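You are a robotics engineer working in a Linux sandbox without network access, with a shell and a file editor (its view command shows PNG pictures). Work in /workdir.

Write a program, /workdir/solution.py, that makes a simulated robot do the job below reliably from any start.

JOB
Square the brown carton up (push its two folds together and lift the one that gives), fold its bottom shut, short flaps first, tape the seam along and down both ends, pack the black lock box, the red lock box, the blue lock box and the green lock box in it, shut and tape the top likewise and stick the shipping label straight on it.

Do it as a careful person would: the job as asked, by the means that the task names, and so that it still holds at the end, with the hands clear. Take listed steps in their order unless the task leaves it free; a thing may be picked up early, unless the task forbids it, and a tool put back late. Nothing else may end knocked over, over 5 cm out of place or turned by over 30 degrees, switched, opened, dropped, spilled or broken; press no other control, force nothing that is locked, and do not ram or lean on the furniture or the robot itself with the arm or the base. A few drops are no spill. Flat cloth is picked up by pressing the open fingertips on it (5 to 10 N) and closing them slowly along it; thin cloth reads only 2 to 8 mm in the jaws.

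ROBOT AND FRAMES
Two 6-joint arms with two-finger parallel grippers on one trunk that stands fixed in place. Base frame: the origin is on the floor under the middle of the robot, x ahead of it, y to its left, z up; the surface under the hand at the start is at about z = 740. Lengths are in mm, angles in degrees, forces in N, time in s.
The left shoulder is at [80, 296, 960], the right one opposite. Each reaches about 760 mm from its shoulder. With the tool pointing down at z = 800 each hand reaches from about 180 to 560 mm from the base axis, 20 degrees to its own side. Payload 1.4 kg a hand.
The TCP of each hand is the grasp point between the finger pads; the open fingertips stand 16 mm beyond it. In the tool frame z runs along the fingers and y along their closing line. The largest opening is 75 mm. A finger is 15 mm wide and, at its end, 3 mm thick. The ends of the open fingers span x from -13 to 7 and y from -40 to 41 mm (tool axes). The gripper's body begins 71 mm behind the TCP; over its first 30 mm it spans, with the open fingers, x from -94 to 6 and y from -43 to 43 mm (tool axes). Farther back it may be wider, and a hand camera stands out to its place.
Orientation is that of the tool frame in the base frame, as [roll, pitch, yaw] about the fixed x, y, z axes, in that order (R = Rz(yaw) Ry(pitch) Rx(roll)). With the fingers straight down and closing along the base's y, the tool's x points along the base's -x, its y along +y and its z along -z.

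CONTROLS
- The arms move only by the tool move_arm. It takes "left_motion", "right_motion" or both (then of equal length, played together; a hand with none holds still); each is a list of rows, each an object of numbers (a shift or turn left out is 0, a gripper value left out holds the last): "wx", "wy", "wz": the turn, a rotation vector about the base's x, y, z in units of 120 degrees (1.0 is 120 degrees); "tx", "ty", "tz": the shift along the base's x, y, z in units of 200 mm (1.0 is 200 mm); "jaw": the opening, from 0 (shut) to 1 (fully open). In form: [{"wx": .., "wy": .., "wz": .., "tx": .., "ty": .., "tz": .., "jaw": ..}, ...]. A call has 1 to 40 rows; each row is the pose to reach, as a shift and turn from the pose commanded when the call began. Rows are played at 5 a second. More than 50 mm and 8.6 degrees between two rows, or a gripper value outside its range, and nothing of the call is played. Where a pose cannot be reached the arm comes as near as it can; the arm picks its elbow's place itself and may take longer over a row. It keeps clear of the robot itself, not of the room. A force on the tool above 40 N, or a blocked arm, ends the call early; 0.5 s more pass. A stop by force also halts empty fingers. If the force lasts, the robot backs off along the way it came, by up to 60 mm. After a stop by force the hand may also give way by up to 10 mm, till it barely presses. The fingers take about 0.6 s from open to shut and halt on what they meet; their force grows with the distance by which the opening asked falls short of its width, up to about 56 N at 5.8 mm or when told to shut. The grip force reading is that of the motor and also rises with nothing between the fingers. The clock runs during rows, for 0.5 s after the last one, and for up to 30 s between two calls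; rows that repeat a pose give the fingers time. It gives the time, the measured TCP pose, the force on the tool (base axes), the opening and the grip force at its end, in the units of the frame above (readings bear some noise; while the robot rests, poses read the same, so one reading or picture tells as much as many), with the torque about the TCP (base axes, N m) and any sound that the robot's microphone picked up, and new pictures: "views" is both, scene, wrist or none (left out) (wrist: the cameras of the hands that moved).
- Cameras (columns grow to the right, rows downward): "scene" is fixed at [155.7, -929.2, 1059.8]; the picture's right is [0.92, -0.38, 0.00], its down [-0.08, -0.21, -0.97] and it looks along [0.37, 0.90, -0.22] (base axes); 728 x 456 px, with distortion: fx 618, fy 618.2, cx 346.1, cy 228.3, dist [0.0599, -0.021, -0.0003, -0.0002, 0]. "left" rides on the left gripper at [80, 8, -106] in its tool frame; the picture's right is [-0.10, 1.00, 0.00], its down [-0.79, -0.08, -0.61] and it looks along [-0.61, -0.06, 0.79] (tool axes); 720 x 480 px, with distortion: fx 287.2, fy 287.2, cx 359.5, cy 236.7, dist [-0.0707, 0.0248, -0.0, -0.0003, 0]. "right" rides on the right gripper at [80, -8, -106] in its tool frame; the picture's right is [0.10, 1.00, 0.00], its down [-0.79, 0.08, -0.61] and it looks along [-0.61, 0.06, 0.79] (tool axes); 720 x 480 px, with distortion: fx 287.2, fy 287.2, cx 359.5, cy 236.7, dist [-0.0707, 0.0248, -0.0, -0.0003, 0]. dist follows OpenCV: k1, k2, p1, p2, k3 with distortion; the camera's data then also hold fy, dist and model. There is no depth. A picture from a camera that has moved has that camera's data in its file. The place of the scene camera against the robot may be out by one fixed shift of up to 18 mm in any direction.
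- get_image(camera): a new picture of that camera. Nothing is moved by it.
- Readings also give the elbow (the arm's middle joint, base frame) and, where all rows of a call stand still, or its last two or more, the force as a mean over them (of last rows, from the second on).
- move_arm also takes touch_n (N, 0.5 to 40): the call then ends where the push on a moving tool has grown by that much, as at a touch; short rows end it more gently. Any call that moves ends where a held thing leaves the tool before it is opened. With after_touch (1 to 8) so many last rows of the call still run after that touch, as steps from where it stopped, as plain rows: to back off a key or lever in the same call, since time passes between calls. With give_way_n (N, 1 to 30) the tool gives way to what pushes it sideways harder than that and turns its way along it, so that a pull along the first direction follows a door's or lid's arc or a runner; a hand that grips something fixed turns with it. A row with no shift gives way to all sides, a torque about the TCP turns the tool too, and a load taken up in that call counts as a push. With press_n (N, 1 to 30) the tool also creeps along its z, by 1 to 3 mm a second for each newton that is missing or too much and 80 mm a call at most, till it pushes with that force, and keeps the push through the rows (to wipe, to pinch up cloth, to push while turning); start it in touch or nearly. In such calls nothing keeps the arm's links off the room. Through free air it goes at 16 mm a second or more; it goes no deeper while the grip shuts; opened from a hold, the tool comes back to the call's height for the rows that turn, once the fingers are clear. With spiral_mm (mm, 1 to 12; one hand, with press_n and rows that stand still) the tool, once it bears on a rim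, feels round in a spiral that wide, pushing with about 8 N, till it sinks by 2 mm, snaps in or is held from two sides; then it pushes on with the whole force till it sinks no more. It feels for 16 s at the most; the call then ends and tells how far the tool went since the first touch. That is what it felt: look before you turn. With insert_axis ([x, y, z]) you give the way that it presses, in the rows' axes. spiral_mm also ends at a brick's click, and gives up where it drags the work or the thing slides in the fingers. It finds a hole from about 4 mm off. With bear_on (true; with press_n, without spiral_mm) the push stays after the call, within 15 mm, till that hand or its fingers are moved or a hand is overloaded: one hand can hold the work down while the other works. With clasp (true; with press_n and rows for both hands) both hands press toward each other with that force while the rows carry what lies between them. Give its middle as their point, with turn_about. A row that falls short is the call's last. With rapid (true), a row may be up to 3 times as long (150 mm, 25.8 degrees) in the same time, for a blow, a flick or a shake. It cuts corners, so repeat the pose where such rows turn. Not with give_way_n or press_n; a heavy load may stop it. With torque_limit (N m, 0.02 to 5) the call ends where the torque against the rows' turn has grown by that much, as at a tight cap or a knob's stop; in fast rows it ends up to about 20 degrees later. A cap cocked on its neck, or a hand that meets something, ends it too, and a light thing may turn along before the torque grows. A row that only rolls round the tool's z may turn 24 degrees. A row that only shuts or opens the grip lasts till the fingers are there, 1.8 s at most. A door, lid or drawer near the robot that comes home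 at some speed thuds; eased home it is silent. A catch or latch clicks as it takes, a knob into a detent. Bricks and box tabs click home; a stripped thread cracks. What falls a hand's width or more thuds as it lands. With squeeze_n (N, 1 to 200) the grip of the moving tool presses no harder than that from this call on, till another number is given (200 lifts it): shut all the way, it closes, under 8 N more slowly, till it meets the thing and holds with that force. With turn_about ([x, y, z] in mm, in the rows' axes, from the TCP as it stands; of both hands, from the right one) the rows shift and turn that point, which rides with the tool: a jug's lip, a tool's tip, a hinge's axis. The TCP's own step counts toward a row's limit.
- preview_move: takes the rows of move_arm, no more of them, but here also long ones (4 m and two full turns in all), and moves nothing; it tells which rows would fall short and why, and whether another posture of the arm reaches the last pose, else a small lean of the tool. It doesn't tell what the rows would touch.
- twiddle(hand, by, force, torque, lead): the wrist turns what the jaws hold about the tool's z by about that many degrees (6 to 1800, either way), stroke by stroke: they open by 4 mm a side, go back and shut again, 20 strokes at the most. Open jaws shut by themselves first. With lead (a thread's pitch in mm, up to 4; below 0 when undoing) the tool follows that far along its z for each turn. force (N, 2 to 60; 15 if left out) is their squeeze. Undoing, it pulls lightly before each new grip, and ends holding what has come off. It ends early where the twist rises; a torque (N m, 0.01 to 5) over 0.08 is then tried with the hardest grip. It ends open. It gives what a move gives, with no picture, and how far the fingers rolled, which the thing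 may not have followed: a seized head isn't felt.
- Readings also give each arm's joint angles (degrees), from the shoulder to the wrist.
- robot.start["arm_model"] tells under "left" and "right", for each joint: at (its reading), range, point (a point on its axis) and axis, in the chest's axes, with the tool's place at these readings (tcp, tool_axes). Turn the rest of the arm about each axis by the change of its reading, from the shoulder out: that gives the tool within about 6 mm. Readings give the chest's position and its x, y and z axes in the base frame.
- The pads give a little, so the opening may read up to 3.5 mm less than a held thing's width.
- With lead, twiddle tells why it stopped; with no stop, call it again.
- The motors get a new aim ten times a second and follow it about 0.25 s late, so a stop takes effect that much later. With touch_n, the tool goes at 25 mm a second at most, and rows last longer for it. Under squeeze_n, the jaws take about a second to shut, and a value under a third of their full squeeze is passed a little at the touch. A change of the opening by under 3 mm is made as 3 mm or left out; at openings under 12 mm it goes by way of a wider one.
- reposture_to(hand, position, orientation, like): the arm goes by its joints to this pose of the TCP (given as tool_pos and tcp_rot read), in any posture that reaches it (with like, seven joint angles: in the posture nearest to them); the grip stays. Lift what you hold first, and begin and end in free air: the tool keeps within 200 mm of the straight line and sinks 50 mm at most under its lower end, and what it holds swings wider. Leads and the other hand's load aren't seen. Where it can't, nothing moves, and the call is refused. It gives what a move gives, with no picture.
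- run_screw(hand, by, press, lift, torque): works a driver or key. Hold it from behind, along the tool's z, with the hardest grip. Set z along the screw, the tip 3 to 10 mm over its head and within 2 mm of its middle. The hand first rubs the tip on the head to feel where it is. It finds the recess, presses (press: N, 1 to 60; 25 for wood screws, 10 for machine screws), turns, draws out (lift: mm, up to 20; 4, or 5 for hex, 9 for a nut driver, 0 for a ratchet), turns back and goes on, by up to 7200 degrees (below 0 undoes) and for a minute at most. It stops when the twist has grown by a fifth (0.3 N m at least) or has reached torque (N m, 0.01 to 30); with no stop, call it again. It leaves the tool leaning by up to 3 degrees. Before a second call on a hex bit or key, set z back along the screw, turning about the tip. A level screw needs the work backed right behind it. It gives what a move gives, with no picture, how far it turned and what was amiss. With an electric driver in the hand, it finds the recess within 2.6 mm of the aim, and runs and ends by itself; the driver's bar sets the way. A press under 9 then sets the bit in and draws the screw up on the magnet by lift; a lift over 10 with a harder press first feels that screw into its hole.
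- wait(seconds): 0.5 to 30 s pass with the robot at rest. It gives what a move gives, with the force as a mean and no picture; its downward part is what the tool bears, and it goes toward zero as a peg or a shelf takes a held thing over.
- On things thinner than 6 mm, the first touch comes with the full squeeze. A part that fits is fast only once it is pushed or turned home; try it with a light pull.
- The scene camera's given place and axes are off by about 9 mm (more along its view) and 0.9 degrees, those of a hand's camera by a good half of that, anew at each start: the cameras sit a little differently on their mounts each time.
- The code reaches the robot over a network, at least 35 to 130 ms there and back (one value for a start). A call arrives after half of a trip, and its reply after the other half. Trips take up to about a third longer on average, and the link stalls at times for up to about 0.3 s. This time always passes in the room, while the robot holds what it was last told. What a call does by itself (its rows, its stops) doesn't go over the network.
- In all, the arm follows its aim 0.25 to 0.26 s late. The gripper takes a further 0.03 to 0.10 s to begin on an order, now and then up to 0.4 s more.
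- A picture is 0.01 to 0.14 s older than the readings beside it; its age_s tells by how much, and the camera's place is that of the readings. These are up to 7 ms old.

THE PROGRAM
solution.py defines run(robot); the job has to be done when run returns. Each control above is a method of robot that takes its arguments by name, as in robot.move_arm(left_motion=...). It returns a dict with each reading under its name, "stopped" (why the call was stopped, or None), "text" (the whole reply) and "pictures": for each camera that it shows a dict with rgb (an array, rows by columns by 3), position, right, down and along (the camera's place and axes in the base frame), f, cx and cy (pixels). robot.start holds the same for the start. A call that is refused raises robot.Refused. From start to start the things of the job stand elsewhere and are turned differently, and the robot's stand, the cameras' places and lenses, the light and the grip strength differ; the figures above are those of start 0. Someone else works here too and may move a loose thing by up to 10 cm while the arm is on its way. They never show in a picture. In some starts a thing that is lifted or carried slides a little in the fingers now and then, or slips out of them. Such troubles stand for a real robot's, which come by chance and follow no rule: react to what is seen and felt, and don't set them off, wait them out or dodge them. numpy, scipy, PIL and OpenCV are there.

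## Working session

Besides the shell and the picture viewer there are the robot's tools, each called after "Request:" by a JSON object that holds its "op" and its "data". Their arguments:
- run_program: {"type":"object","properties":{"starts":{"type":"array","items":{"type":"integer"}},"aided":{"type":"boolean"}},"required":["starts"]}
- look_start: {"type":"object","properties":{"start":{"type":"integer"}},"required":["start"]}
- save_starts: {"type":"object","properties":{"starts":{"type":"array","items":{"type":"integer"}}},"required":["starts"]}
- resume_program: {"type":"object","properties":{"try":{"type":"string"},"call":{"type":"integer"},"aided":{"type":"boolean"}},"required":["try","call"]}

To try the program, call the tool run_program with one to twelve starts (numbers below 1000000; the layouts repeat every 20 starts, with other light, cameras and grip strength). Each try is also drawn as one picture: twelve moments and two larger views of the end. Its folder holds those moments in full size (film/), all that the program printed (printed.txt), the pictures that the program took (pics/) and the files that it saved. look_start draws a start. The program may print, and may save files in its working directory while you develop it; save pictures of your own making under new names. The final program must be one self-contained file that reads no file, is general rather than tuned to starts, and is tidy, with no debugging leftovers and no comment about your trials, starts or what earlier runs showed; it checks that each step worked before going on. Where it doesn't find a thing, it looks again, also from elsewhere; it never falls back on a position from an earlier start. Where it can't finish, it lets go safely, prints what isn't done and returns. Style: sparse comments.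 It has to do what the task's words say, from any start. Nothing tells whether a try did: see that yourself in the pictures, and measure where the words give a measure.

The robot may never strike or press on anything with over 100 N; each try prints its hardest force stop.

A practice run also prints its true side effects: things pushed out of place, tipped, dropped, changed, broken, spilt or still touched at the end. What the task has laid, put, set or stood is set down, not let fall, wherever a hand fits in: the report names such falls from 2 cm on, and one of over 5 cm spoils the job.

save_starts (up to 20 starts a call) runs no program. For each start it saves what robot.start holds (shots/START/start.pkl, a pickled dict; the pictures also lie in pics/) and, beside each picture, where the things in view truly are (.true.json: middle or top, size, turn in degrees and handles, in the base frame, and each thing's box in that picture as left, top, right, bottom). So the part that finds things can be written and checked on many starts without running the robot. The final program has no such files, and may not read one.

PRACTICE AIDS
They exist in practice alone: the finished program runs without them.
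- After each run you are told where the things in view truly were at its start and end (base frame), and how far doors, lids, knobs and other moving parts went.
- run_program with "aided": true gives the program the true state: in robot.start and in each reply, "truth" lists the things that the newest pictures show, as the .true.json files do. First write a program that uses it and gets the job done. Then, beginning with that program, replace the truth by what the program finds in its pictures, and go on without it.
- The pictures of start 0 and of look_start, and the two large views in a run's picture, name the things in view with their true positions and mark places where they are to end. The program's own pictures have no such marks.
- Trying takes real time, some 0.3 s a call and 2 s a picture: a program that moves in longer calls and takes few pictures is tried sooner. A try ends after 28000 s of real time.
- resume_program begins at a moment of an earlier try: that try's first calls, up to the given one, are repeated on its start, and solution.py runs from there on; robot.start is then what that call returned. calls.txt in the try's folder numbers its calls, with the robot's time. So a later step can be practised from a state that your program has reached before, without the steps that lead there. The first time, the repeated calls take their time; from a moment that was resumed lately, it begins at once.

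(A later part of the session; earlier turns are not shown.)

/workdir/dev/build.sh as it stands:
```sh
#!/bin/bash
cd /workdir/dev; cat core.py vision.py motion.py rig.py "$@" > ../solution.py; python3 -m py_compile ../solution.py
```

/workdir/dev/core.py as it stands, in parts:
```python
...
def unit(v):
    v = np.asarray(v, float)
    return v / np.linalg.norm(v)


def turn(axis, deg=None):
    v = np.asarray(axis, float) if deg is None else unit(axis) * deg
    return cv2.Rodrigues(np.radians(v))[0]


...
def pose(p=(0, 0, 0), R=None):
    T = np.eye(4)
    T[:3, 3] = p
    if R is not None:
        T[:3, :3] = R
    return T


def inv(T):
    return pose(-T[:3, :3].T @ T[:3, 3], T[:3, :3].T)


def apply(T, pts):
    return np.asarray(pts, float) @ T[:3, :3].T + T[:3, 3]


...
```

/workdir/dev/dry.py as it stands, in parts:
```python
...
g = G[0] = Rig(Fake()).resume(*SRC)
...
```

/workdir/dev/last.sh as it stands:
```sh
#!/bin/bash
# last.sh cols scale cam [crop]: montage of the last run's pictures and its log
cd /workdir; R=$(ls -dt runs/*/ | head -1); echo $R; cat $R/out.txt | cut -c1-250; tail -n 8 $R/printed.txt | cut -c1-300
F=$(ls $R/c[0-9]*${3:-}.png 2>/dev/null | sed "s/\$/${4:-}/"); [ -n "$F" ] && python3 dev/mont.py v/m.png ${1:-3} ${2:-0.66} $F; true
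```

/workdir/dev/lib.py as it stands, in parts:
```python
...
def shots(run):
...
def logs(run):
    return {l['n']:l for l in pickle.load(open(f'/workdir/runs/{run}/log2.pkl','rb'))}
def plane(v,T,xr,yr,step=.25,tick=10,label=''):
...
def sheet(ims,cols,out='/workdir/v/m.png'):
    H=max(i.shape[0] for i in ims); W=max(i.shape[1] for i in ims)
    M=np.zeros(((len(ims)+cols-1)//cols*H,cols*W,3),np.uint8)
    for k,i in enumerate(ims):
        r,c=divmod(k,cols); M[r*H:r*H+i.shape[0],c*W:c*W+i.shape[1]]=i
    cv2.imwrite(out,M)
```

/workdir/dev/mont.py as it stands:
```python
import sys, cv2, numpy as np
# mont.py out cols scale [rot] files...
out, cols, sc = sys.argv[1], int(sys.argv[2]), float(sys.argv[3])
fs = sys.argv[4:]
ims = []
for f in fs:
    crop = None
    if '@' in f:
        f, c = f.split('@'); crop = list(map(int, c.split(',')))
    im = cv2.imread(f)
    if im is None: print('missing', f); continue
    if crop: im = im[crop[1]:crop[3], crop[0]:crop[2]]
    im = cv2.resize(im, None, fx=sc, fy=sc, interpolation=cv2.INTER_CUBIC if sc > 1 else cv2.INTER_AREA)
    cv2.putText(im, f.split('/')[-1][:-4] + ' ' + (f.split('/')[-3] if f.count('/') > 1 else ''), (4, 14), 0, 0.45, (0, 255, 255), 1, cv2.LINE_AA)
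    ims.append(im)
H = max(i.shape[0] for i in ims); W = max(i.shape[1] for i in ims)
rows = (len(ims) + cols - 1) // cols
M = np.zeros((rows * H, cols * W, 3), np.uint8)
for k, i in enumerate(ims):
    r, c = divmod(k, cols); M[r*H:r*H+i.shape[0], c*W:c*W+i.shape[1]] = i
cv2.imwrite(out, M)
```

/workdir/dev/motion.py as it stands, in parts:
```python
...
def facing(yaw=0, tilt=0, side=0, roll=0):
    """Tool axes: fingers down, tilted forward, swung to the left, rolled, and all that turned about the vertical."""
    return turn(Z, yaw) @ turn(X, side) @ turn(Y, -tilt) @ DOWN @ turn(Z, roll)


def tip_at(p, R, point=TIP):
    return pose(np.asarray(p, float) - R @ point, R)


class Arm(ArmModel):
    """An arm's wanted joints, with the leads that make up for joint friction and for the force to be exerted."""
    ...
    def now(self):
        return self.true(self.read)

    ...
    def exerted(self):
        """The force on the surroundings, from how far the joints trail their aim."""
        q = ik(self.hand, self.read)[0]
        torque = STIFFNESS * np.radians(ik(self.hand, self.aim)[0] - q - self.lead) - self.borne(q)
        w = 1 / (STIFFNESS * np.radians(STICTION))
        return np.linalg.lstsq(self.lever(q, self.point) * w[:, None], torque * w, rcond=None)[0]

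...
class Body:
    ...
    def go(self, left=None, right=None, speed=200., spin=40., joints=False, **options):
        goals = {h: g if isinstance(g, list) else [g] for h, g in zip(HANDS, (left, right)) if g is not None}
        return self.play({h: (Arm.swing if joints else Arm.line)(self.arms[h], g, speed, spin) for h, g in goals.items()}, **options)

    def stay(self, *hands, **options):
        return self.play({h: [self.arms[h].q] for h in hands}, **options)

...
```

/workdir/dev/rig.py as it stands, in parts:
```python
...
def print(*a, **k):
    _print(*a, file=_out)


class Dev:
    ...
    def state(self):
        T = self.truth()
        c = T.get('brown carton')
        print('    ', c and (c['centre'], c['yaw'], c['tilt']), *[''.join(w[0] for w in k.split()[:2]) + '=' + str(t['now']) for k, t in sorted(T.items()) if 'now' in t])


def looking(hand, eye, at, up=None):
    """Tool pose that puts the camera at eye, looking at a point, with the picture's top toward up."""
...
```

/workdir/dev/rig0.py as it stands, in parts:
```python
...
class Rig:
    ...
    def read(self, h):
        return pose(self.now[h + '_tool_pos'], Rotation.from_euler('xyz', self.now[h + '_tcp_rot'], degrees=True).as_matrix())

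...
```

View /workdir/v/m.png

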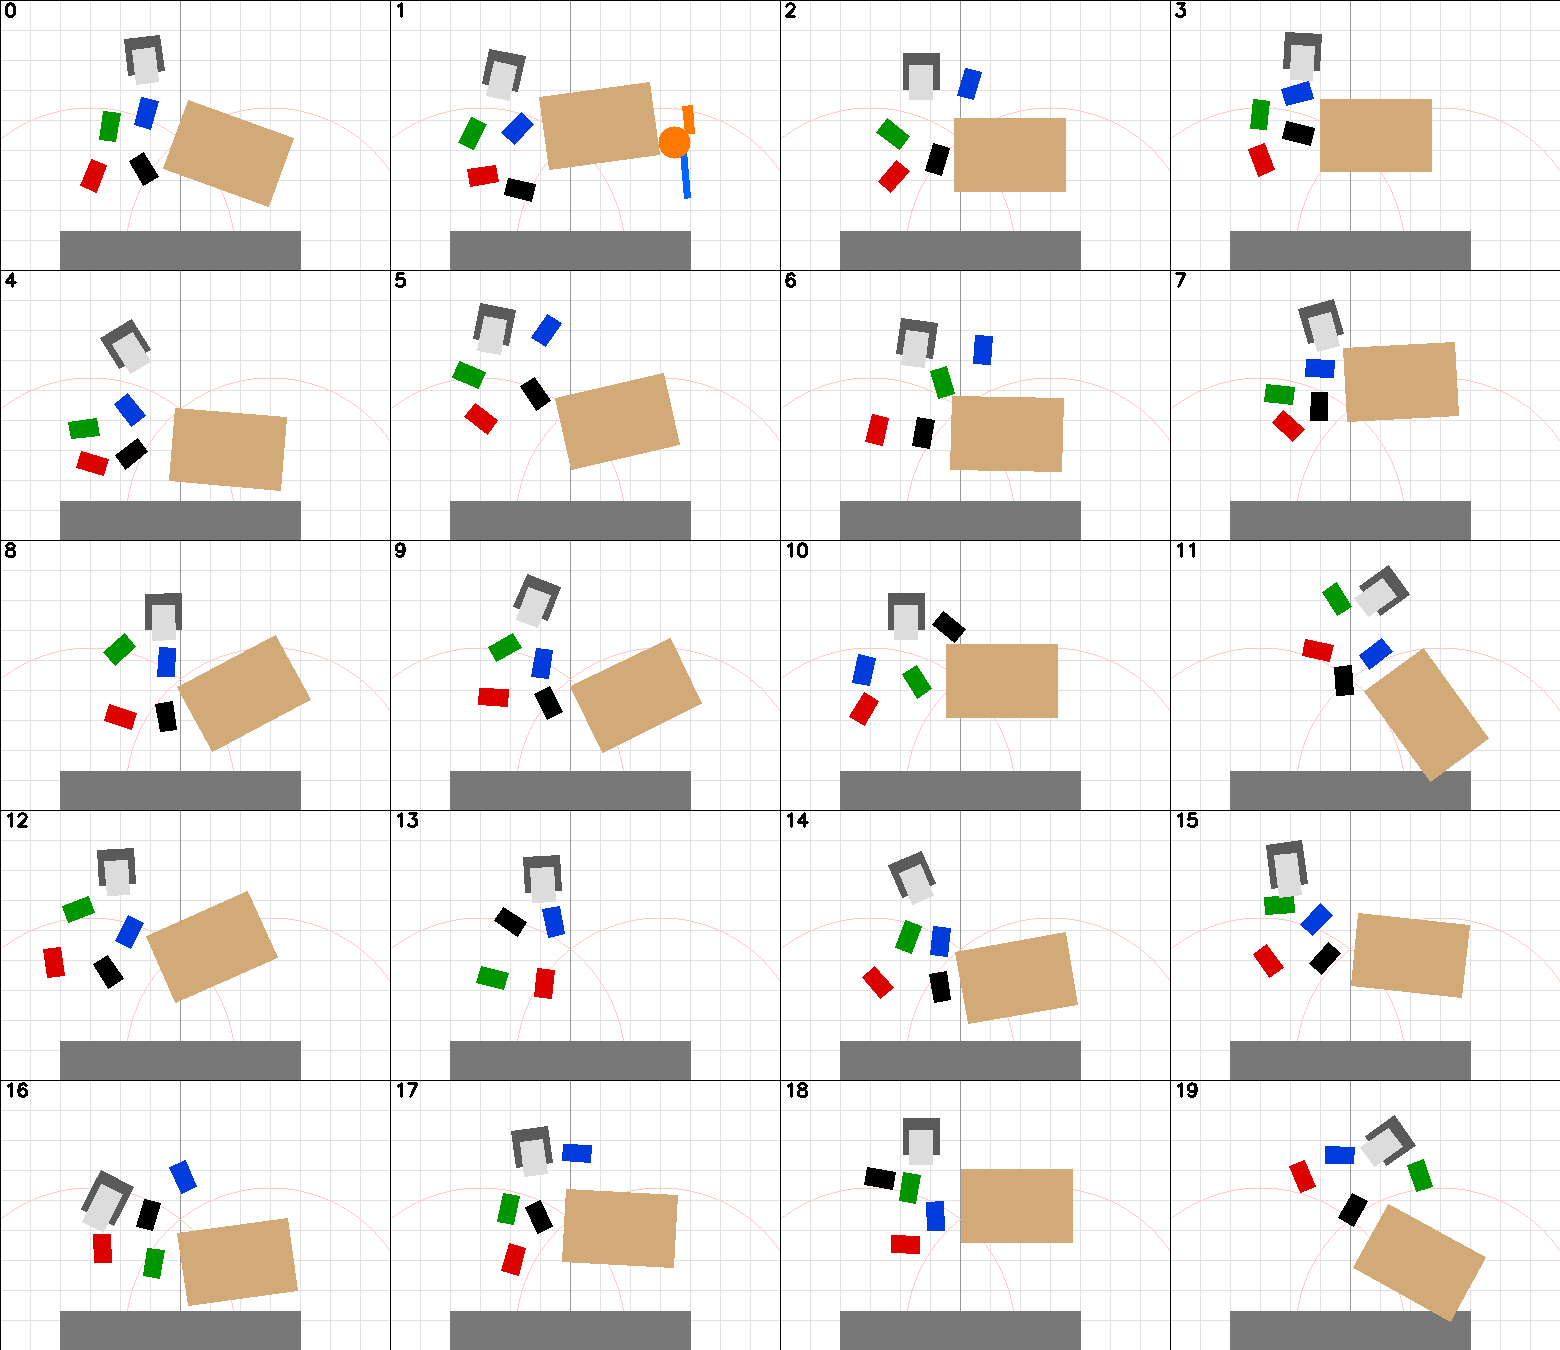

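```bash
cd /workdir; cat > dev/e4.py <<'E'


SRC = ('004_start1', 'cal1')


def main(g):
    C = pose([470, -23, 740], turn(Z, 8))   # x: toward the top flaps, y: toward fold A
    P = lambda *p: apply(C, p)
    RL, RR = facing(8, 30, -10, 90), facing(8, 10, 19)
    L = lambda *p: tip_at(P(*p), RL)
    R = lambda *p: tip_at(P(*p), RR)
    g.go(left=L(-135, 20, 60), right=R(-35, -268, 70), jaw={'left': 0, 'right': 0}, joints=True)
    g.go(left=L(-135, 20, 6), right=R(-35, -268, 4), speed=80)
    g.go(left=L(-117, 20, 6), speed=25)
    g.go(left=L(-117, 20, 3), push={'left': -12 * Z}, speed=5); g.state()
    d = unit(P(-117, 20, 0) - P(-35, -260, 0))
    g.go(right=R(-32, -262, 4), speed=25, push={'right': 4 * d}); g.state()
    for a in (6, 12, 20, 30, 45, 30, 10):
        c, s = np.cos(np.radians(a)), np.sin(np.radians(a))
        g.go(right=R(-32, -262 + 150 * (1 - c), 150 * s - 1), speed=30, hold=2, views='both' if a in (12, 45, 10) else None); g.state()
E
dev/build.sh e4.py; python3 dev/dry.py 9
```

```text
resumed 9 23.9
#21 t=46.3 (0) | l [351.3 -19.4 743. ] err [ 0. -0. -0.] F [ -0.   0. -12.] w 0.0 | r [ 474.4 -284.6  765. ] err [0. 0. 0.] F [-1.6  3.6 -0. ] w 0.0
     ([470.0, -23.0, 742.0], -82.0, 0) bb=0.0 bw=178.0 fb=0.0 lb=0.0 lw=2.0 rb=-0.0 rt=-0.0
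```

Request:
{"op": "resume_program", "data": {"try": "004_start1", "call": 9, "aided": true}}

```text
start 1: the program ran to its end; ended at 46 s after 12 calls; force stops 0; side effects: ct carton front bottom is still touched; picture: runs/010_start1/film.png
truly, at the start (base frame, mm): brown carton middle [470.0, -23.0, 742.0], turned -82.0 degrees; black lock box middle [268.0, 166.0, 758.0], turned -104.0 degrees; brown carton inside top [430.0, -29.0, 818.0], turned -82.0 degrees; red lock box middle [314.0, 290.0, 758.0], turned 99.0 degrees; blue lock box middle [472.0, 174.0, 758.0], turned 136.0 degrees; green lock box middle [455.0, 325.0, 758.0], turned 154.0 degrees; shipping label middle [630.0, 228.0, 815.0], turned -102.0 degrees; brown carton left bottom flap middle [385.0, 0.0, 748.0], turned to 0.0 degrees (shut 90.0, open 0.0); brown carton front bottom flap middle [387.0, -35.0, 742.0], turned to 0.0 degrees (shut 90.0, open 0.0); brown carton left wall middle [465.0, 12.0, 748.0], turned to 2.0 degrees (shut 90.0, open 0.0); brown carton back bottom flap middle [409.0, -183.0, 751.0], turned to 0.0 degrees (shut 90.0, open 0.0); brown carton back wall middle [492.0, -171.0, 751.0], turned to 178.0 degrees (shut 90.0, open 0.0); brown carton left top flap middle [544.0, 23.0, 748.0], turned to 0.0 degrees (shut 90.0, open 0.0); brown carton front top flap middle [553.0, -11.0, 742.0], turned to 0.0 degrees (shut 90.0, open 0.0); brown carton back top flap middle [574.0, -159.0, 751.0], turned to 0.0 degrees (shut 90.0, open 0.0); blue tape gun middle [391.0, -359.0, 769.0], turned 5.0 degrees
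truly, at the end (base frame, mm): brown carton middle [470.0, -23.0, 742.0], turned -82.0 degrees; black lock box middle [268.0, 166.0, 758.0], turned -104.0 degrees; brown carton inside top [431.0, -29.0, 819.0], turned -82.0 degrees; blue lock box middle [472.0, 174.0, 758.0], turned 136.0 degrees; green lock box middle [455.0, 325.0, 758.0], turned 154.0 degrees; shipping label middle [630.0, 228.0, 815.0], turned -102.0 degrees; brown carton left bottom flap middle [386.0, 0.0, 748.0], turned to 0.1 degrees (shut 90.0, open 0.0); brown carton front bottom flap middle [387.0, -35.0, 742.0], turned to -0.0 degrees (shut 90.0, open 0.0); brown carton right bottom flap middle [418.0, -217.0, 744.0], turned to -0.0 degrees (shut 90.0, open 0.0); brown carton right wall middle [497.0, -206.0, 744.0], turned to 2.0 degrees (shut 90.0, open 0.0); blue tape gun middle [389.0, -362.0, 769.0], turned 5.0 degrees; brown carton back bottom flap middle [409.0, -183.0, 751.0], turned to 0.0 degrees (shut 90.0, open 0.0); brown carton back wall middle [492.0, -171.0, 751.0], turned to 178.0 degrees (shut 90.0, open 0.0); brown carton left wall middle [465.0, 12.0, 748.0], turned to 2.0 degrees (shut 90.0, open 0.0); brown carton right top flap middle [576.0, -195.0, 744.0], turned to -0.0 degrees (shut 90.0, open 0.0); brown carton back top flap middle [575.0, -159.0, 751.0], turned to 0.0 degrees (shut 90.0, open 0.0)
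truly, parts that move: brown carton left bottom flap turns from 90 (shut) to 0 (open) degrees: 0 at the start, 0 to 0.1 on the way, 0.1 at the end; brown carton front bottom flap turns from 90 (shut) to 0 (open) degrees: 0 at the start, 0 to 0 on the way, -0 at the end; brown carton left wall turns from 90 (shut) to 0 (open) degrees: 2 at the start, 2 to 2 on the way, 2 at the end; brown carton back bottom flap turns from 90 (shut) to 0 (open) degrees: 0 at the start, 0 to 0 on the way, 0 at the end; brown carton back wall turns from 90 (shut) to 0 (open) degrees: 178 at the start, 178 to 178 on the way, 178 at the end; brown carton left top flap turns from 90 (shut) to 0 (open) degrees: 0 at the start, 0 to 0 on the way, 0 at the end; brown carton front top flap turns from 90 (shut) to 0 (open) degrees: 0 at the start, 0 to 0 on the way, 0 at the end; brown carton back top flap turns from 90 (shut) to 0 (open) degrees: 0 at the start, 0 to 0 on the way, 0 at the end
```

```bash
cd /workdir; dev/last.sh 3 .6 | cut -c1-200 | tail -n +4
```

```text
#11 t=28.3 (4) | l [334.4 -20.5 747.2] err [0.9 1.4 1.2] F [-0.3 -0.1 -0.1] w 0.0 | r [ 482.9 -292.   755.9] err [10.3  1.2 11.9] F [-0.1  0.4 -3.9] w 0.0
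#12 t=29.7 (6) | l [351.2 -18.2 745.4] err [-0.1  1.2 -0.5] F [-0.1 -0.1 -0. ] w 0.0 | r [ 483.  -292.4  756.1] err [10.4  0.8 12.1] F [-0.1  0.5 -4.1] w 0.0
#13 t=30.9 (9) | l [347.9 -18.9 741.1] err [-3.5  0.6 -1.9] F [  0.7  -0.2 -11.7] w 0.0
     ([470.0, -23.0, 742.0], -82.0, 0) bb=0.0 bt=0.0 bw=178.0 fb=-0.0 lb=0.1 lw=2.0 rb=-0.0 rt=-0.0
#14 t=31.9 (10) | l [347.8 -18.8 741.1] err [-3.6  0.7 -1.9] F [  0.7  -0.2 -11.7] w 0.0 | r [ 479.  -281.6  753. ] err [4.3 5.3 9. ] F [-1.4  3.3 -3.7] w 0.0
     ([470.0, -23.0, 742.0], -82.0, 0) bb=0.0 bt=0.0 bw=178.0 fb=-0.0 lb=0.1 lw=2.0 rb=-0.0 rt=-0.0
#15 t=33.3 (13) | l [347.8 -18.9 741.1] err [-3.6  0.6 -1.9] F [  0.7  -0.2 -11.8] w 0.0 | r [ 466.1 -270.9  756. ] err [-8.5 15.2  1.3] F [-0.3  0.9  0.5] w 0.0
     ([470.0, -23.0, 742.0], -82.0, 0) bb=0.0 bt=0.0 bw=178.0 fb=-0.0 lb=0.1 lw=2.0 rb=-0.0 rt=-0.0
#16 t=34.9 (17) | l [347.8 -18.9 741.1] err [-3.6  0.6 -1.9] F [  0.7  -0.2 -11.8] w 0.0 | r [ 459.8 -267.6  766.5] err [-14.5  16.1  -3.6] F [0.  0.4 1.8] w 0.0
     ([470.0, -23.0, 742.0], -82.0, 0) bb=0.0 bt=0.0 bw=178.0 fb=-0.0 lb=0.1 lw=2.0 rb=-0.0 rt=-0.0 rw=2.0
#17 t=36.8 (20) | l [347.8 -18.9 741.1] err [-3.6  0.6 -1.9] F [  0.7  -0.2 -11.8] w 0.0 | r [ 455.7 -262.7  787.1] err [-17.8  15.3  -3.2] F [0.4 0.7 1.3] w 0.0
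     ([470.0, -23.0, 742.0], -82.0, 0) bb=0.0 bt=0.0 bw=178.0 fb=-0.0 lb=0.1 lw=2.0 rb=-0.0 rt=-0.0 rw=2.0
#18 t=38.8 (23) | l [347.8 -18.9 741.1] err [-3.6  0.6 -1.9] F [  0.7  -0.2 -11.8] w 0.0 | r [ 455.  -249.9  809.5] err [-16.9  17.1  -4.5] F [0.3 0.  2.3] w 0.0
     ([470.0, -23.0, 742.0], -82.0, 0) bb=0.0 bt=0.0 bw=178.0 fb=-0.0 lb=0.1 lw=2.0 rb=-0.0 rt=-0.0 rw=2.0
#19 t=41.1 (28) | l [347.8 -18.9 741.1] err [-3.6  0.6 -1.9] F [  0.7  -0.2 -11.7] w 0.0 | r [ 454.6 -226.7  841.8] err [-14.   16.7  -3.2] F [0.1 0.2 1.3] w 0.0
     ([470.0, -23.0, 742.0], -82.0, 0) bb=0.0 bt=0.0 bw=178.0 fb=-0.0 lb=0.1 lt=0.0 lw=2.0 rt=-0.0
#20 t=43.6 (32) | l [347.9 -18.8 741.1] err [-3.5  0.6 -1.9] F [  0.7  -0.2 -11.8] w 0.0 | r [ 456.7 -247.4  817.8] err [-15.2  19.6   3.8] F [ 0.3 -0.   0.6] w 0.0
     ([470.0, -23.0, 742.0], -82.0, 0) bb=0.0 bt=0.0 bw=178.0 fb=-0.0 lb=0.1 lt=0.0 lw=2.0 rt=-0.0
#21 t=46.4 (37) | l [347.9 -18.8 741.1] err [-3.5  0.6 -1.9] F [  0.7  -0.2 -11.8] w 0.0 | r [ 456.8 -264.2  768.1] err [-17.6  20.5   3.1] F [-0.2 -0.2  0.8] w 0.0
     ([470.0, -23.0, 742.0], -82.0, 0) bb=0.0 bt=0.0 bw=178.0 fb=-0.0 lb=0.1 lw=2.0 rb=-0.0 rt=-0.0 rw=2.0
```

```bash
cd /workdir; cat > dev/e4.py <<'E'


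SRC = ('004_start1', 'cal1')


def main(g):
    g.quiet = True
    eye = max((looking('left', (360, 130, 1010), (380, -170, 1000), [np.cos(a), 0, np.sin(a)]) for a in np.radians(range(0, 360, 10))), key=g.left.room)
    for yaw, tilt, roll, jaw in ((0, 0, 0, 75), (0, 0, 90, 75), (0, 0, -90, 0), (0, 0, 45, 0)):
        g.go(left=eye, right=pose([400, -170, 900], facing(yaw, tilt, 0, roll)), jaw={'left': 75, 'right': jaw}, joints=True, hold=2, views='both')
    g.quiet = False
    C = pose([470, -23, 740], turn(Z, 8))   # x: toward the top flaps, y: toward fold A
    P = lambda *p: apply(C, p)
    RL, RR = facing(8, 30, -10, 90), facing(8, 10, 3)
    L = lambda *p: tip_at(P(*p), RL)
    R = lambda *p: tip_at(P(*p), RR)
    g.go(left=L(-135, 20, 60), right=R(-15, -270, 70), jaw={'left': 0, 'right': 0}, joints=True)
    g.go(left=L(-135, 20, 6), right=R(-15, -270, 3), speed=80)
    g.go(left=L(-116, 20, 6), speed=25)
    g.go(left=L(-114, 20, 3), push={'left': -12 * Z}, speed=5); g.state()
    d = unit(P(-117, 20, 0) - P(-15, -260, 0))
    g.go(right=R(-15, -264, 3), speed=25, push={'right': 4 * d}); g.state()
    for a in (6, 12, 20, 30, 45, 30, 10):
        c, s = np.cos(np.radians(a)), np.sin(np.radians(a))
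        g.go(right=R(-15, -264 + 150 * (1 - c), 150 * s - 2), speed=30, hold=2, views='both' if a in (45,) else None); g.state()
E
dev/build.sh e4.py; python3 dev/dry.py 9
```

```text
resumed 9 23.9
#25 t=62.9 (0) | l [354.3 -19.  743. ] err [-0.  0.  0.] F [  0.   0. -12.] w 0.0 | r [ 491.5 -284.3  764. ] err [0. 0. 0.] F [-1.9  3.5  0. ] w 0.0
     ([470.0, -23.0, 742.0], -82.0, 0) bb=0.0 bw=178.0 fb=0.0 lb=0.0 lw=2.0 rb=-0.0 rt=-0.0
```

Request:
{"op": "resume_program", "data": {"try": "004_start1", "call": 9, "aided": true}}

```text
start 1: the program ran to its end; ended at 63 s after 16 calls; force stops 0; side effects: ct carton front bottom is still touched; ct carton back is still touched; picture: runs/011_start1/film.png
truly, at the start (base frame, mm): brown carton middle [470.0, -23.0, 742.0], turned -82.0 degrees; black lock box middle [268.0, 166.0, 758.0], turned -104.0 degrees; brown carton inside top [430.0, -29.0, 818.0], turned -82.0 degrees; red lock box middle [314.0, 290.0, 758.0], turned 99.0 degrees; blue lock box middle [472.0, 174.0, 758.0], turned 136.0 degrees; green lock box middle [455.0, 325.0, 758.0], turned 154.0 degrees; shipping label middle [630.0, 228.0, 815.0], turned -102.0 degrees; brown carton left bottom flap middle [385.0, 0.0, 748.0], turned to 0.0 degrees (shut 90.0, open 0.0); brown carton front bottom flap middle [387.0, -35.0, 742.0], turned to 0.0 degrees (shut 90.0, open 0.0); brown carton left wall middle [465.0, 12.0, 748.0], turned to 2.0 degrees (shut 90.0, open 0.0); brown carton back bottom flap middle [409.0, -183.0, 751.0], turned to 0.0 degrees (shut 90.0, open 0.0); brown carton back wall middle [492.0, -171.0, 751.0], turned to 178.0 degrees (shut 90.0, open 0.0); brown carton left top flap middle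 [544.0, 23.0, 748.0], turned to 0.0 degrees (shut 90.0, open 0.0); brown carton front top flap middle [553.0, -11.0, 742.0], turned to 0.0 degrees (shut 90.0, open 0.0); brown carton back top flap middle [574.0, -159.0, 751.0], turned to 0.0 degrees (shut 90.0, open 0.0); blue tape gun middle [391.0, -359.0, 769.0], turned 5.0 degrees
truly, at the end (base frame, mm): black lock box middle [268.0, 166.0, 758.0], turned -104.0 degrees; blue lock box middle [472.0, 174.0, 758.0], turned 136.0 degrees; green lock box middle [455.0, 325.0, 758.0], turned 154.0 degrees; shipping label middle [630.0, 228.0, 815.0], turned -102.0 degrees; brown carton left bottom flap middle [387.0, 3.0, 761.0], turned to 0.0 degrees (shut 90.0, open 0.0); brown carton front bottom flap middle [388.0, -34.0, 742.0], turned to -0.0 degrees (shut 90.0, open 0.0); brown carton right wall middle [496.0, -205.0, 758.0], turned to 12.1 degrees (shut 90.0, open 0.0); blue tape gun middle [391.0, -359.0, 769.0], turned 5.0 degrees; brown carton right bottom flap middle [417.0, -216.0, 757.0], turned to -0.0 degrees (shut 90.0, open 0.0); brown carton back wall middle [491.0, -168.0, 777.0], turned to 167.9 degrees (shut 90.0, open 0.0); brown carton left wall middle [466.0, 14.0, 761.0], turned to 12.1 degrees (shut 90.0, open 0.0); brown carton back bottom flap middle [408.0, -180.0, 777.0], turned to 0.0 degrees (shut 90.0, open 0.0); brown carton right top flap middle [576.0, -193.0, 757.0], turned to -0.0 degrees (shut 90.0, open 0.0); brown carton back top flap middle [574.0, -156.0, 777.0], turned to 0.0 degrees (shut 90.0, open 0.0); brown carton left top flap middle [545.0, 25.0, 761.0], turned to 0.0 degrees (shut 90.0, open 0.0); carton leaflet middle [827.0, -94.0, 873.0], turned -81.0 degrees
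truly, parts that move: brown carton left bottom flap turns from 90 (shut) to 0 (open) degrees: 0 at the start, 0 to 0 on the way, 0 at the end; brown carton front bottom flap turns from 90 (shut) to 0 (open) degrees: 0 at the start, 0 to 0 on the way, -0 at the end; brown carton left wall turns from 90 (shut) to 0 (open) degrees: 2 at the start, 2 to 44.7 on the way, 12.1 at the end; brown carton back bottom flap turns from 90 (shut) to 0 (open) degrees: 0 at the start, 0 to 0 on the way, 0 at the end; brown carton back wall turns from 90 (shut) to 0 (open) degrees: 178 at the start, 135.3 to 178 on the way, 167.9 at the end; brown carton left top flap turns from 90 (shut) to 0 (open) degrees: 0 at the start, 0 to 0 on the way, 0 at the end; brown carton front top flap turns from 90 (shut) to 0 (open) degrees: 0 at the start, 0 to 0 on the way, 0 at the end; brown carton back top flap turns from 90 (shut) to 0 (open) degrees: 0 at the start, 0 to 0 on the way, 0 at the end
```

```bash
cd /workdir; dev/last.sh 3 .6 | cut -c1-200 | tail -n +4
```

```text
#15 t=45.2 (27) | l [333.6 -19.8 747.2] err [0.1 2.1 1.2] F [-0.3 -0.1  0.4] w 0.0 | r [ 493.2 -292.5  743.1] err [ 0.5 -0.   0.1] F [ 0.   0.  -0.1] w 0.0
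#16 t=46.6 (29) | l [352.1 -18.7 746. ] err [-0.2  0.6  0. ] F [-0.3  0.1  0.5] w 0.0
#17 t=48.0 (31) | l [348.8 -18.8 741.4] err [-5.5  0.2 -1.5] F [  0.9   0.2 -11.9] w 0.0
     ([471.0, -23.0, 742.0], -82.0, 0) bb=0.0 bt=0.0 bw=178.0 fb=-0.0 lb=0.0 lt=0.0 lw=2.0 rt=-0.0
#18 t=49.0 (33) | l [348.8 -18.8 741.3] err [-5.5  0.2 -1.6] F [  0.8   0.2 -11.8] w 0.0 | r [ 486.3 -283.5  740.5] err [-5.5  3.  -2.5] F [-1.5  2.9  0.5] w 0.0
     ([471.0, -23.0, 742.0], -82.0, 0) bb=0.0 bt=0.0 bw=178.0 fb=-0.0 lb=0.0 lt=0.0 lw=2.0 rt=-0.0
#19 t=50.4 (35) | l [348.8 -18.7 741.2] err [-5.5  0.3 -1.7] F [  0.8   0.2 -11.8] w 0.0 | r [ 485.3 -283.6  745.3] err [-6.4  2.1 -8.3] F [-1.9  3.   3. ] w 0.0
     ([471.0, -23.0, 742.0], -82.0, 0) bb=0.0 bt=0.0 bw=176.5 fb=-0.0 lb=0.0 lt=0.0 lw=3.5 rt=-0.0
#20 t=52.0 (38) | l [348.8 -18.7 741.2] err [-5.5  0.3 -1.7] F [  0.8   0.2 -11.8] w 0.0 | r [ 485.1 -281.6  761.8] err [-6.3  1.7 -7.4] F [-1.7  3.1  2.4] w 0.0
     ([471.0, -23.0, 742.0], -82.0, 0) bb=0.0 bt=0.0 bw=170.2 fb=-0.0 lb=0.0 lt=0.0 lw=9.8 rt=-0.0
#21 t=53.8 (41) | l [348.8 -18.7 741.2] err [-5.5  0.3 -1.7] F [  0.8   0.2 -11.8] w 0.0 | r [ 484.3 -277.3  781.2] err [-6.3  0.2 -8.1] F [-1.5  3.3  2.2] w 0.0
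     ([471.0, -23.0, 743.0], -82.0, 0) bb=0.0 bt=0.0 bw=162.9 fb=-0.0 lb=0.0 lt=0.0 lw=17.1 rt=-0.0
#22 t=55.8 (44) | l [348.8 -18.7 741.2] err [-5.5  0.3 -1.7] F [  0.8   0.2 -11.8] w 0.0 | r [ 483.2 -267.7  805.9] err [-5.8 -1.  -7.1] F [-1.6  3.6  2.2] w 0.0
     ([471.0, -23.0, 742.0], -82.0, 0) bb=0.0 bt=0.0 bw=152.5 fb=0.0 lb=0.0 lt=0.0 lw=27.5 rt=-0.0
#23 t=58.2 (49) | l [348.8 -18.7 741.2] err [-5.5  0.3 -1.7] F [  0.8   0.2 -11.8] w 0.0 | r [ 481.1 -242.5  842.9] err [-4.6  0.5 -1.1] F [-1.1  3.5 -0.2] w 0.0
     ([471.0, -23.0, 742.0], -82.0, 0) bb=0.0 bt=0.0 bw=135.3 fb=-0.0 lb=0.0 lt=0.0 lw=44.7 rb=-0.0 rt=-0.0 rw=44.7
#24 t=60.7 (53) | l [348.9 -18.7 741.2] err [-5.4  0.3 -1.7] F [  0.8   0.2 -11.7] w 0.0 | r [ 483.6 -262.3  816.2] err [-5.4  4.4  3.2] F [-1.   2.9 -1.5] w 0.0
     ([471.0, -23.0, 742.0], -82.0, 0) bb=0.0 bt=0.0 bw=147.6 fb=0.0 lb=0.0 lt=0.0 lw=32.4 rb=-0.0 rt=-0.0 rw=32.4
#25 t=63.5 (58) | l [348.9 -18.7 741.2] err [-5.4  0.3 -1.7] F [  0.9   0.1 -11.9] w 0.0 | r [ 486.  -280.8  766.6] err [-5.5  3.5  2.5] F [-1.1  3.  -1.3] w 0.0
     ([471.0, -23.0, 742.0], -82.0, 0) bb=0.0 bt=0.0 bw=167.9 fb=-0.0 lb=0.0 lt=0.0 lw=12.1 rb=-0.0 rt=-0.0 rw=12.1
```

```bash
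cd /workdir; python3 - <<'E'
exec(open('/workdir/dev/lib.py').read())
S=shots('011_start1'); L=logs('011_start1')
ims=[]
for n,(ax,lab) in {10:(0,'x'),11:(1,'y'),12:(1,'y'),}.items():
    a=Arm('right',np.eye(4)); a.__dict__.update(L[n]['arms']['right'])
    T=a.now
    F=T@pose([0 if ax==0 else -44,0,0],np.c_[np.eye(3)[ax],-Z,np.cross(np.eye(3)[ax],-Z)])
    ims.append(plane(S[n,'l'],F,(-130,130),(-30,300),.55,label=lab))
    print(apply(inv(T),S[n,'l'].T[:3,3]))
sheet(ims,3)
E
```

```text
[  36.8  298.6 -110.1]
[ 297.6  -35.4 -115.7]
[-298.5   36.7 -109.8]
```

View /workdir/v/m.png

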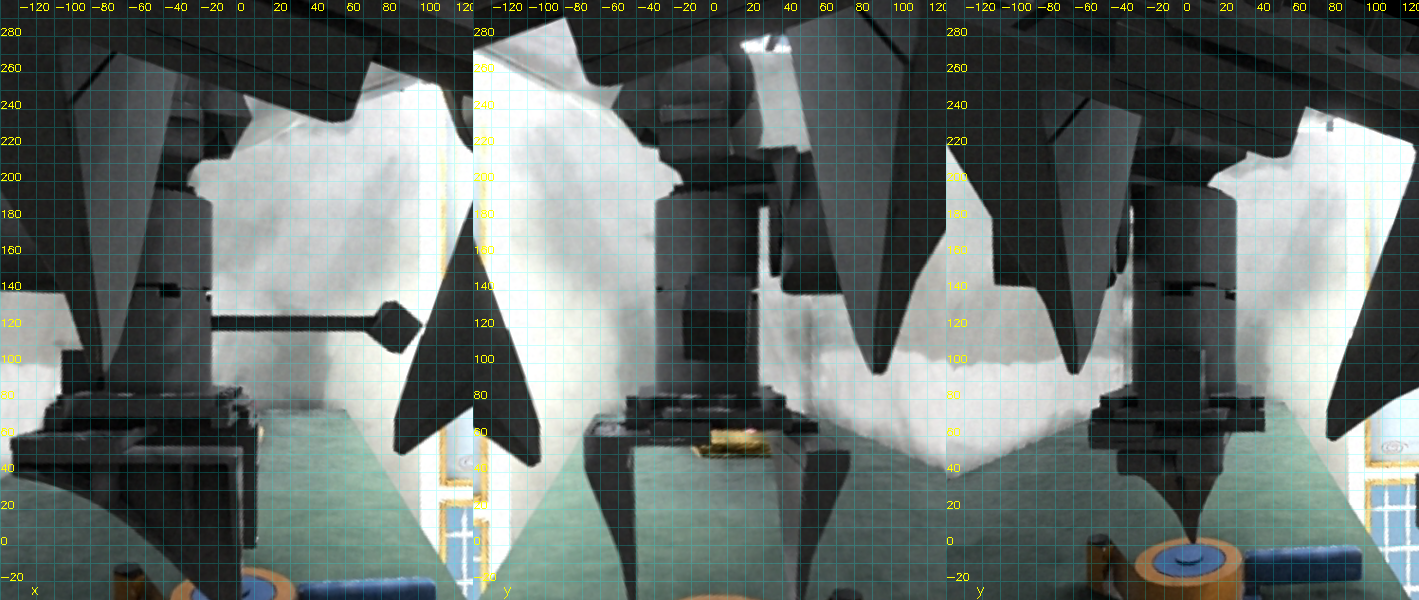

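```bash
cd /workdir; python3 - <<'E'
exec(open('/workdir/dev/lib.py').read())
S=shots('011_start1'); L=logs('011_start1')
ims=[]
for n,ax,o,xr in ((10,0,[0,39,0],(-110,30)),(10,0,[0,-39,0],(-110,30)),(11,1,[4,0,0],(-80,80))):
    a=Arm('right',np.eye(4)); a.__dict__.update(L[n]['arms']['right'])
    F=a.now@pose(o,np.c_[np.eye(3)[ax],-Z,np.cross(np.eye(3)[ax],-Z)])
    v=S[n,'l']; v.rgb=(255*(v.rgb/255.)**.6).astype(np.uint8) if len(ims)!=1 else v.rgb
    ims.append(plane(v,F,xr,(-30,100),.3))
sheet(ims,3)
E
```

```text
(no output)
```

View /workdir/v/m.png

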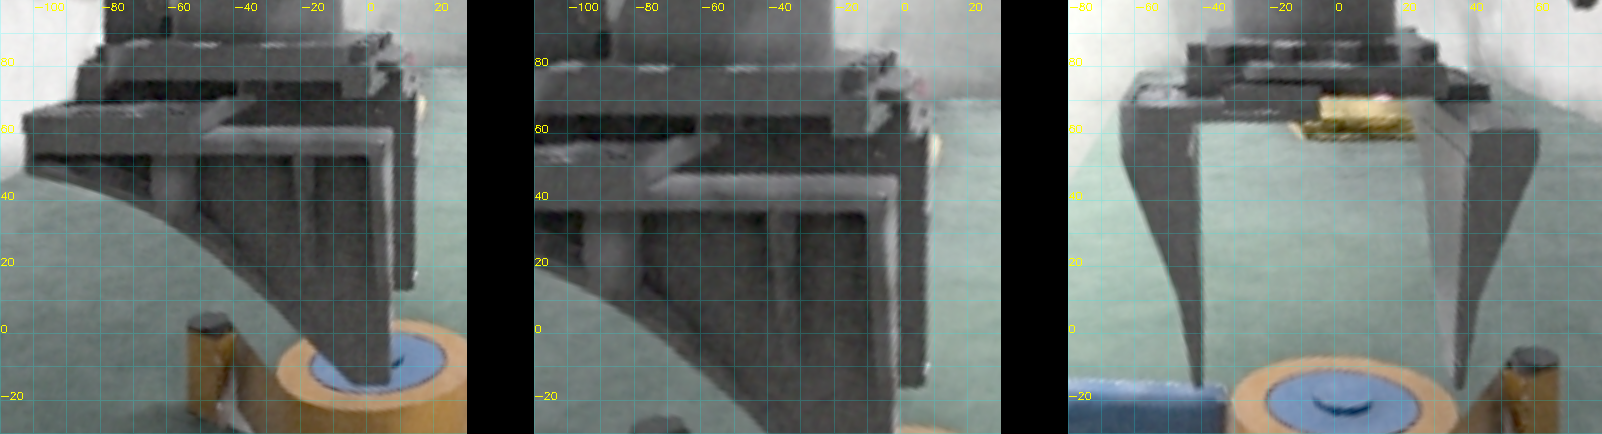

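```bash
cd /workdir; cat > dev/e5.py <<'E'


SRC = ('011_start1', None)


def main(g):
    C = pose([471, -23, 740], turn(Z, 8))
    P = lambda *p: apply(C, p)
    RR = facing(8, 10, 3)
    def R(a, out=0):
        c, s = np.cos(np.radians(a)), np.sin(np.radians(a))
        return tip_at(P(-10, -115 - 150 * c - out, 150 * s - 5), RR)
    g.go(right=[R(a) for a in (55, 65)], speed=40, push={'right': [0, 1, 0]}); g.state()
    g.go(right=[R(a) for a in (75, 82, 90)], speed=40, hold=2); g.state()
    g.go(right=R(90, 60), speed=40, hold=2, push={'right': [0, 0, 0]}); g.state()
    g.stay('right', hold=10); g.state()
    g.go(right=[R(a) for a in (90, 95, 100)], speed=40, hold=2); g.state()
    g.go(right=R(90, 60), speed=40, hold=2, views='both'); g.state()
E
dev/build.sh e5.py; python3 dev/dry.py 23
```

```text
resumed 23 58.2
#29 t=75.4 (0) | l [348.8 -18.7 741.2] err [-5.5  0.3 -1.7] F [  0.8   0.2 -11.8] w 0.0 | r [ 485.4 -197.7  885. ] err [-0.  0.  0.] F [-0. -0.  0.] w 0.0
     ([471.0, -23.0, 742.0], -82.0, 0) bb=0.0 bt=0.0 bw=135.3 fb=-0.0 lb=0.0 lt=0.0 lw=44.7 rb=-0.0 rt=-0.0 rw=44.7
```

Request:
{"op": "resume_program", "data": {"try": "011_start1", "call": 23, "aided": true}}

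```text
start 1: the program ran to its end; ended at 75 s after 6 calls; force stops 0; side effects: ct carton front bottom is still touched; picture: runs/012_start1/film.png
truly, at the start (base frame, mm): brown carton middle [470.0, -23.0, 742.0], turned -82.0 degrees; black lock box middle [268.0, 166.0, 758.0], turned -104.0 degrees; brown carton inside top [430.0, -29.0, 818.0], turned -82.0 degrees; red lock box middle [314.0, 290.0, 758.0], turned 99.0 degrees; blue lock box middle [472.0, 174.0, 758.0], turned 136.0 degrees; green lock box middle [455.0, 325.0, 758.0], turned 154.0 degrees; shipping label middle [630.0, 228.0, 815.0], turned -102.0 degrees; brown carton left bottom flap middle [385.0, 0.0, 748.0], turned to 0.0 degrees (shut 90.0, open 0.0); brown carton front bottom flap middle [387.0, -35.0, 742.0], turned to 0.0 degrees (shut 90.0, open 0.0); brown carton left wall middle [465.0, 12.0, 748.0], turned to 2.0 degrees (shut 90.0, open 0.0); brown carton back bottom flap middle [409.0, -183.0, 751.0], turned to 0.0 degrees (shut 90.0, open 0.0); brown carton back wall middle [492.0, -171.0, 751.0], turned to 178.0 degrees (shut 90.0, open 0.0); brown carton left top flap middle [544.0, 23.0, 748.0], turned to 0.0 degrees (shut 90.0, open 0.0); brown carton front top flap middle [553.0, -11.0, 742.0], turned to 0.0 degrees (shut 90.0, open 0.0); brown carton back top flap middle [574.0, -159.0, 751.0], turned to 0.0 degrees (shut 90.0, open 0.0); blue tape gun middle [391.0, -359.0, 769.0], turned 5.0 degrees
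truly, at the end (base frame, mm): brown carton middle [472.0, -20.0, 742.0], turned -81.0 degrees; black lock box middle [268.0, 166.0, 758.0], turned -104.0 degrees; brown carton inside top [433.0, -26.0, 819.0], turned -81.0 degrees; red lock box middle [314.0, 290.0, 758.0], turned 99.0 degrees; blue lock box middle [472.0, 174.0, 758.0], turned 136.0 degrees; green lock box middle [455.0, 325.0, 758.0], turned 154.0 degrees; shipping label middle [630.0, 228.0, 815.0], turned -102.0 degrees; brown carton front bottom flap middle [390.0, -33.0, 742.0], turned to -0.0 degrees (shut 90.0, open 0.0); brown carton left bottom flap middle [386.0, 17.0, 789.0], turned to 0.0 degrees (shut 90.0, open 0.0); brown carton back wall middle [491.0, -140.0, 833.0], turned to 144.4 degrees (shut 90.0, open 0.0); brown carton back bottom flap middle [408.0, -153.0, 833.0], turned to 0.0 degrees (shut 90.0, open 0.0); brown carton right wall middle [499.0, -190.0, 786.0], turned to 35.6 degrees (shut 90.0, open 0.0); brown carton right bottom flap middle [420.0, -202.0, 786.0], turned to -0.0 degrees (shut 90.0, open 0.0); brown carton left wall middle [464.0, 30.0, 789.0], turned to 35.6 degrees (shut 90.0, open 0.0); brown carton back top flap middle [574.0, -127.0, 833.0], turned to 0.0 degrees (shut 90.0, open 0.0); brown carton right top flap middle [578.0, -177.0, 786.0], turned to -0.0 degrees (shut 90.0, open 0.0)
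truly, parts that move: brown carton left bottom flap turns from 90 (shut) to 0 (open) degrees: 0 at the start, 0 to 0 on the way, 0 at the end; brown carton front bottom flap turns from 90 (shut) to 0 (open) degrees: 0 at the start, -0.1 to 0 on the way, -0 at the end; brown carton left wall turns from 90 (shut) to 0 (open) degrees: 2 at the start, 2 to 93.7 on the way, 35.6 at the end; brown carton back bottom flap turns from 90 (shut) to 0 (open) degrees: 0 at the start, 0 to 0 on the way, 0 at the end; brown carton back wall turns from 90 (shut) to 0 (open) degrees: 178 at the start, 86.3 to 178 on the way, 144.4 at the end; brown carton left top flap turns from 90 (shut) to 0 (open) degrees: 0 at the start, 0 to 0 on the way, 0 at the end; brown carton front top flap turns from 90 (shut) to 0 (open) degrees: 0 at the start, 0 to 0 on the way, 0 at the end; brown carton back top flap turns from 90 (shut) to 0 (open) degrees: 0 at the start, 0 to 0 on the way, 0 at the end
```

```bash
cd /workdir; dev/last.sh 3 .6 | cut -c1-200
```

```text
runs/012_start1/
resumed 23 58.2
#24 t=60.4 (5) | l [349.8 -18.3 741. ] err [-4.5  0.7 -1.9] F [  0.3   0.2 -11.1] w 0.0 | r [ 481.5 -208.9  868.7] err [-4.4 -7.8 -2.3] F [0.6 2.4 0.1] w 0.0
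     ([472.0, -20.0, 742.0], -81.0, 0) bb=0.0 bt=0.0 bw=119.6 fb=-0.1 lb=0.0 lw=60.4 rb=-0.0 rt=-0.0 rw=60.4
#25 t=63.4 (10) | l [350.  -18.3 741. ] err [-4.3  0.7 -2. ] F [  0.3   0.2 -11.2] w 0.0 | r [ 472.4 -148.5  888.3] err [ -4.7 -10.2   3.3] F [ 0.7  2.8 -1.6] w 0.0
     ([472.0, -20.0, 742.0], -81.0, 0) bb=0.0 bt=0.0 bw=94.8 fb=-0.0 lb=0.0 lw=85.2 rb=-0.0 rt=-0.0 rw=85.2
#26 t=66.0 (16) | l [350.  -18.3 741. ] err [-4.3  0.7 -2. ] F [  0.3   0.2 -11.2] w 0.0 | r [ 483.6 -200.4  880.4] err [-1.8 -2.7 -4.6] F [0.2 0.4 1.2] w 0.0
     ([472.0, -20.0, 742.0], -81.0, 0) bb=0.0 bt=0.0 bw=116.5 fb=-0.0 lb=0.0 lw=63.5 rb=-0.0 rt=-0.0 rw=63.5
#27 t=68.8 (21) | l [350.  -18.3 741. ] err [-4.3  0.7 -2. ] F [  0.3   0.2 -11.2] w 0.0
     ([472.0, -20.0, 742.0], -81.0, 0) bb=0.0 bt=0.0 bw=116.6 fb=-0.0 lb=0.0 lw=63.4 rb=-0.0 rt=-0.0 rw=63.4
#28 t=72.2 (28) | l [350.  -18.3 741. ] err [-4.3  0.7 -2. ] F [  0.4   0.1 -11.3] w 0.0 | r [ 472.  -122.4  893. ] err [-1.4 -9.9 10.3] F [ 0.7  2.  -4. ] w 0.0
     ([472.0, -20.0, 742.0], -81.0, 0) bb=0.0 bt=0.0 bw=86.3 fb=-0.0 lb=0.0 lw=93.7 rb=-0.0 rt=-0.0 rw=93.7
#29 t=75.4 (35) | l [350.  -18.3 741. ] err [-4.3  0.7 -2. ] F [  0.4   0.1 -11.3] w 0.0 | r [ 483.2 -199.5  882.8] err [-2.2 -1.8 -2.2] F [0.2 0.3 0.6] w 0.0
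     ([472.0, -20.0, 742.0], -81.0, 0) bb=0.0 bt=0.0 bw=144.4 fb=-0.0 lb=0.0 lw=35.6 rb=-0.0 rt=-0.0 rw=35.6
```

```bash
cd /workdir; cat > dev/e5.py <<'E'


SRC = ('012_start1', None)


def main(g):
    g.quiet = True
    C = pose([472, -20, 740], turn(Z, 9))
    P = lambda *p: apply(C, p)
    RR = facing(8, 15, 12)
    def R(a):
        c, s = np.cos(np.radians(a)), np.sin(np.radians(a))
        return tip_at(P(-5, -110 - 142 * c - 7 * s, 3.5 + 142 * s - 7 * c), RR)
    at = 100
    for top, hold, low in ((100, 50, 30), (115, 2, 35), (135, 2, 40), (135, 50, 50)):
        g.go(right=[R(a) for a in np.linspace(at, top, 9)[1:]], speed=80, hold=hold, push={'right': [0, 1.5, 0]}); print(top, hold, g.right.exerted()); g.state()
        g.go(right=[R(a) for a in np.linspace(top, low, 9)[1:]], speed=80, hold=2, push={'right': [0, 0, 0]}); print(g.right.exerted()); g.state()
        at = low
    g.stay('right', hold=25, views='both'); g.state()
E
dev/build.sh e5.py; python3 dev/dry.py 28 | tail -3
```

```text
[ 0.  0. -0.]
     ([472.0, -20.0, 742.0], -81.0, 0) bb=0.0 bt=0.0 bw=86.3 fb=-0.0 lb=0.0 lw=93.7 rb=-0.0 rt=-0.0 rw=93.7
     ([472.0, -20.0, 742.0], -81.0, 0) bb=0.0 bt=0.0 bw=86.3 fb=-0.0 lb=0.0 lw=93.7 rb=-0.0 rt=-0.0 rw=93.7
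```

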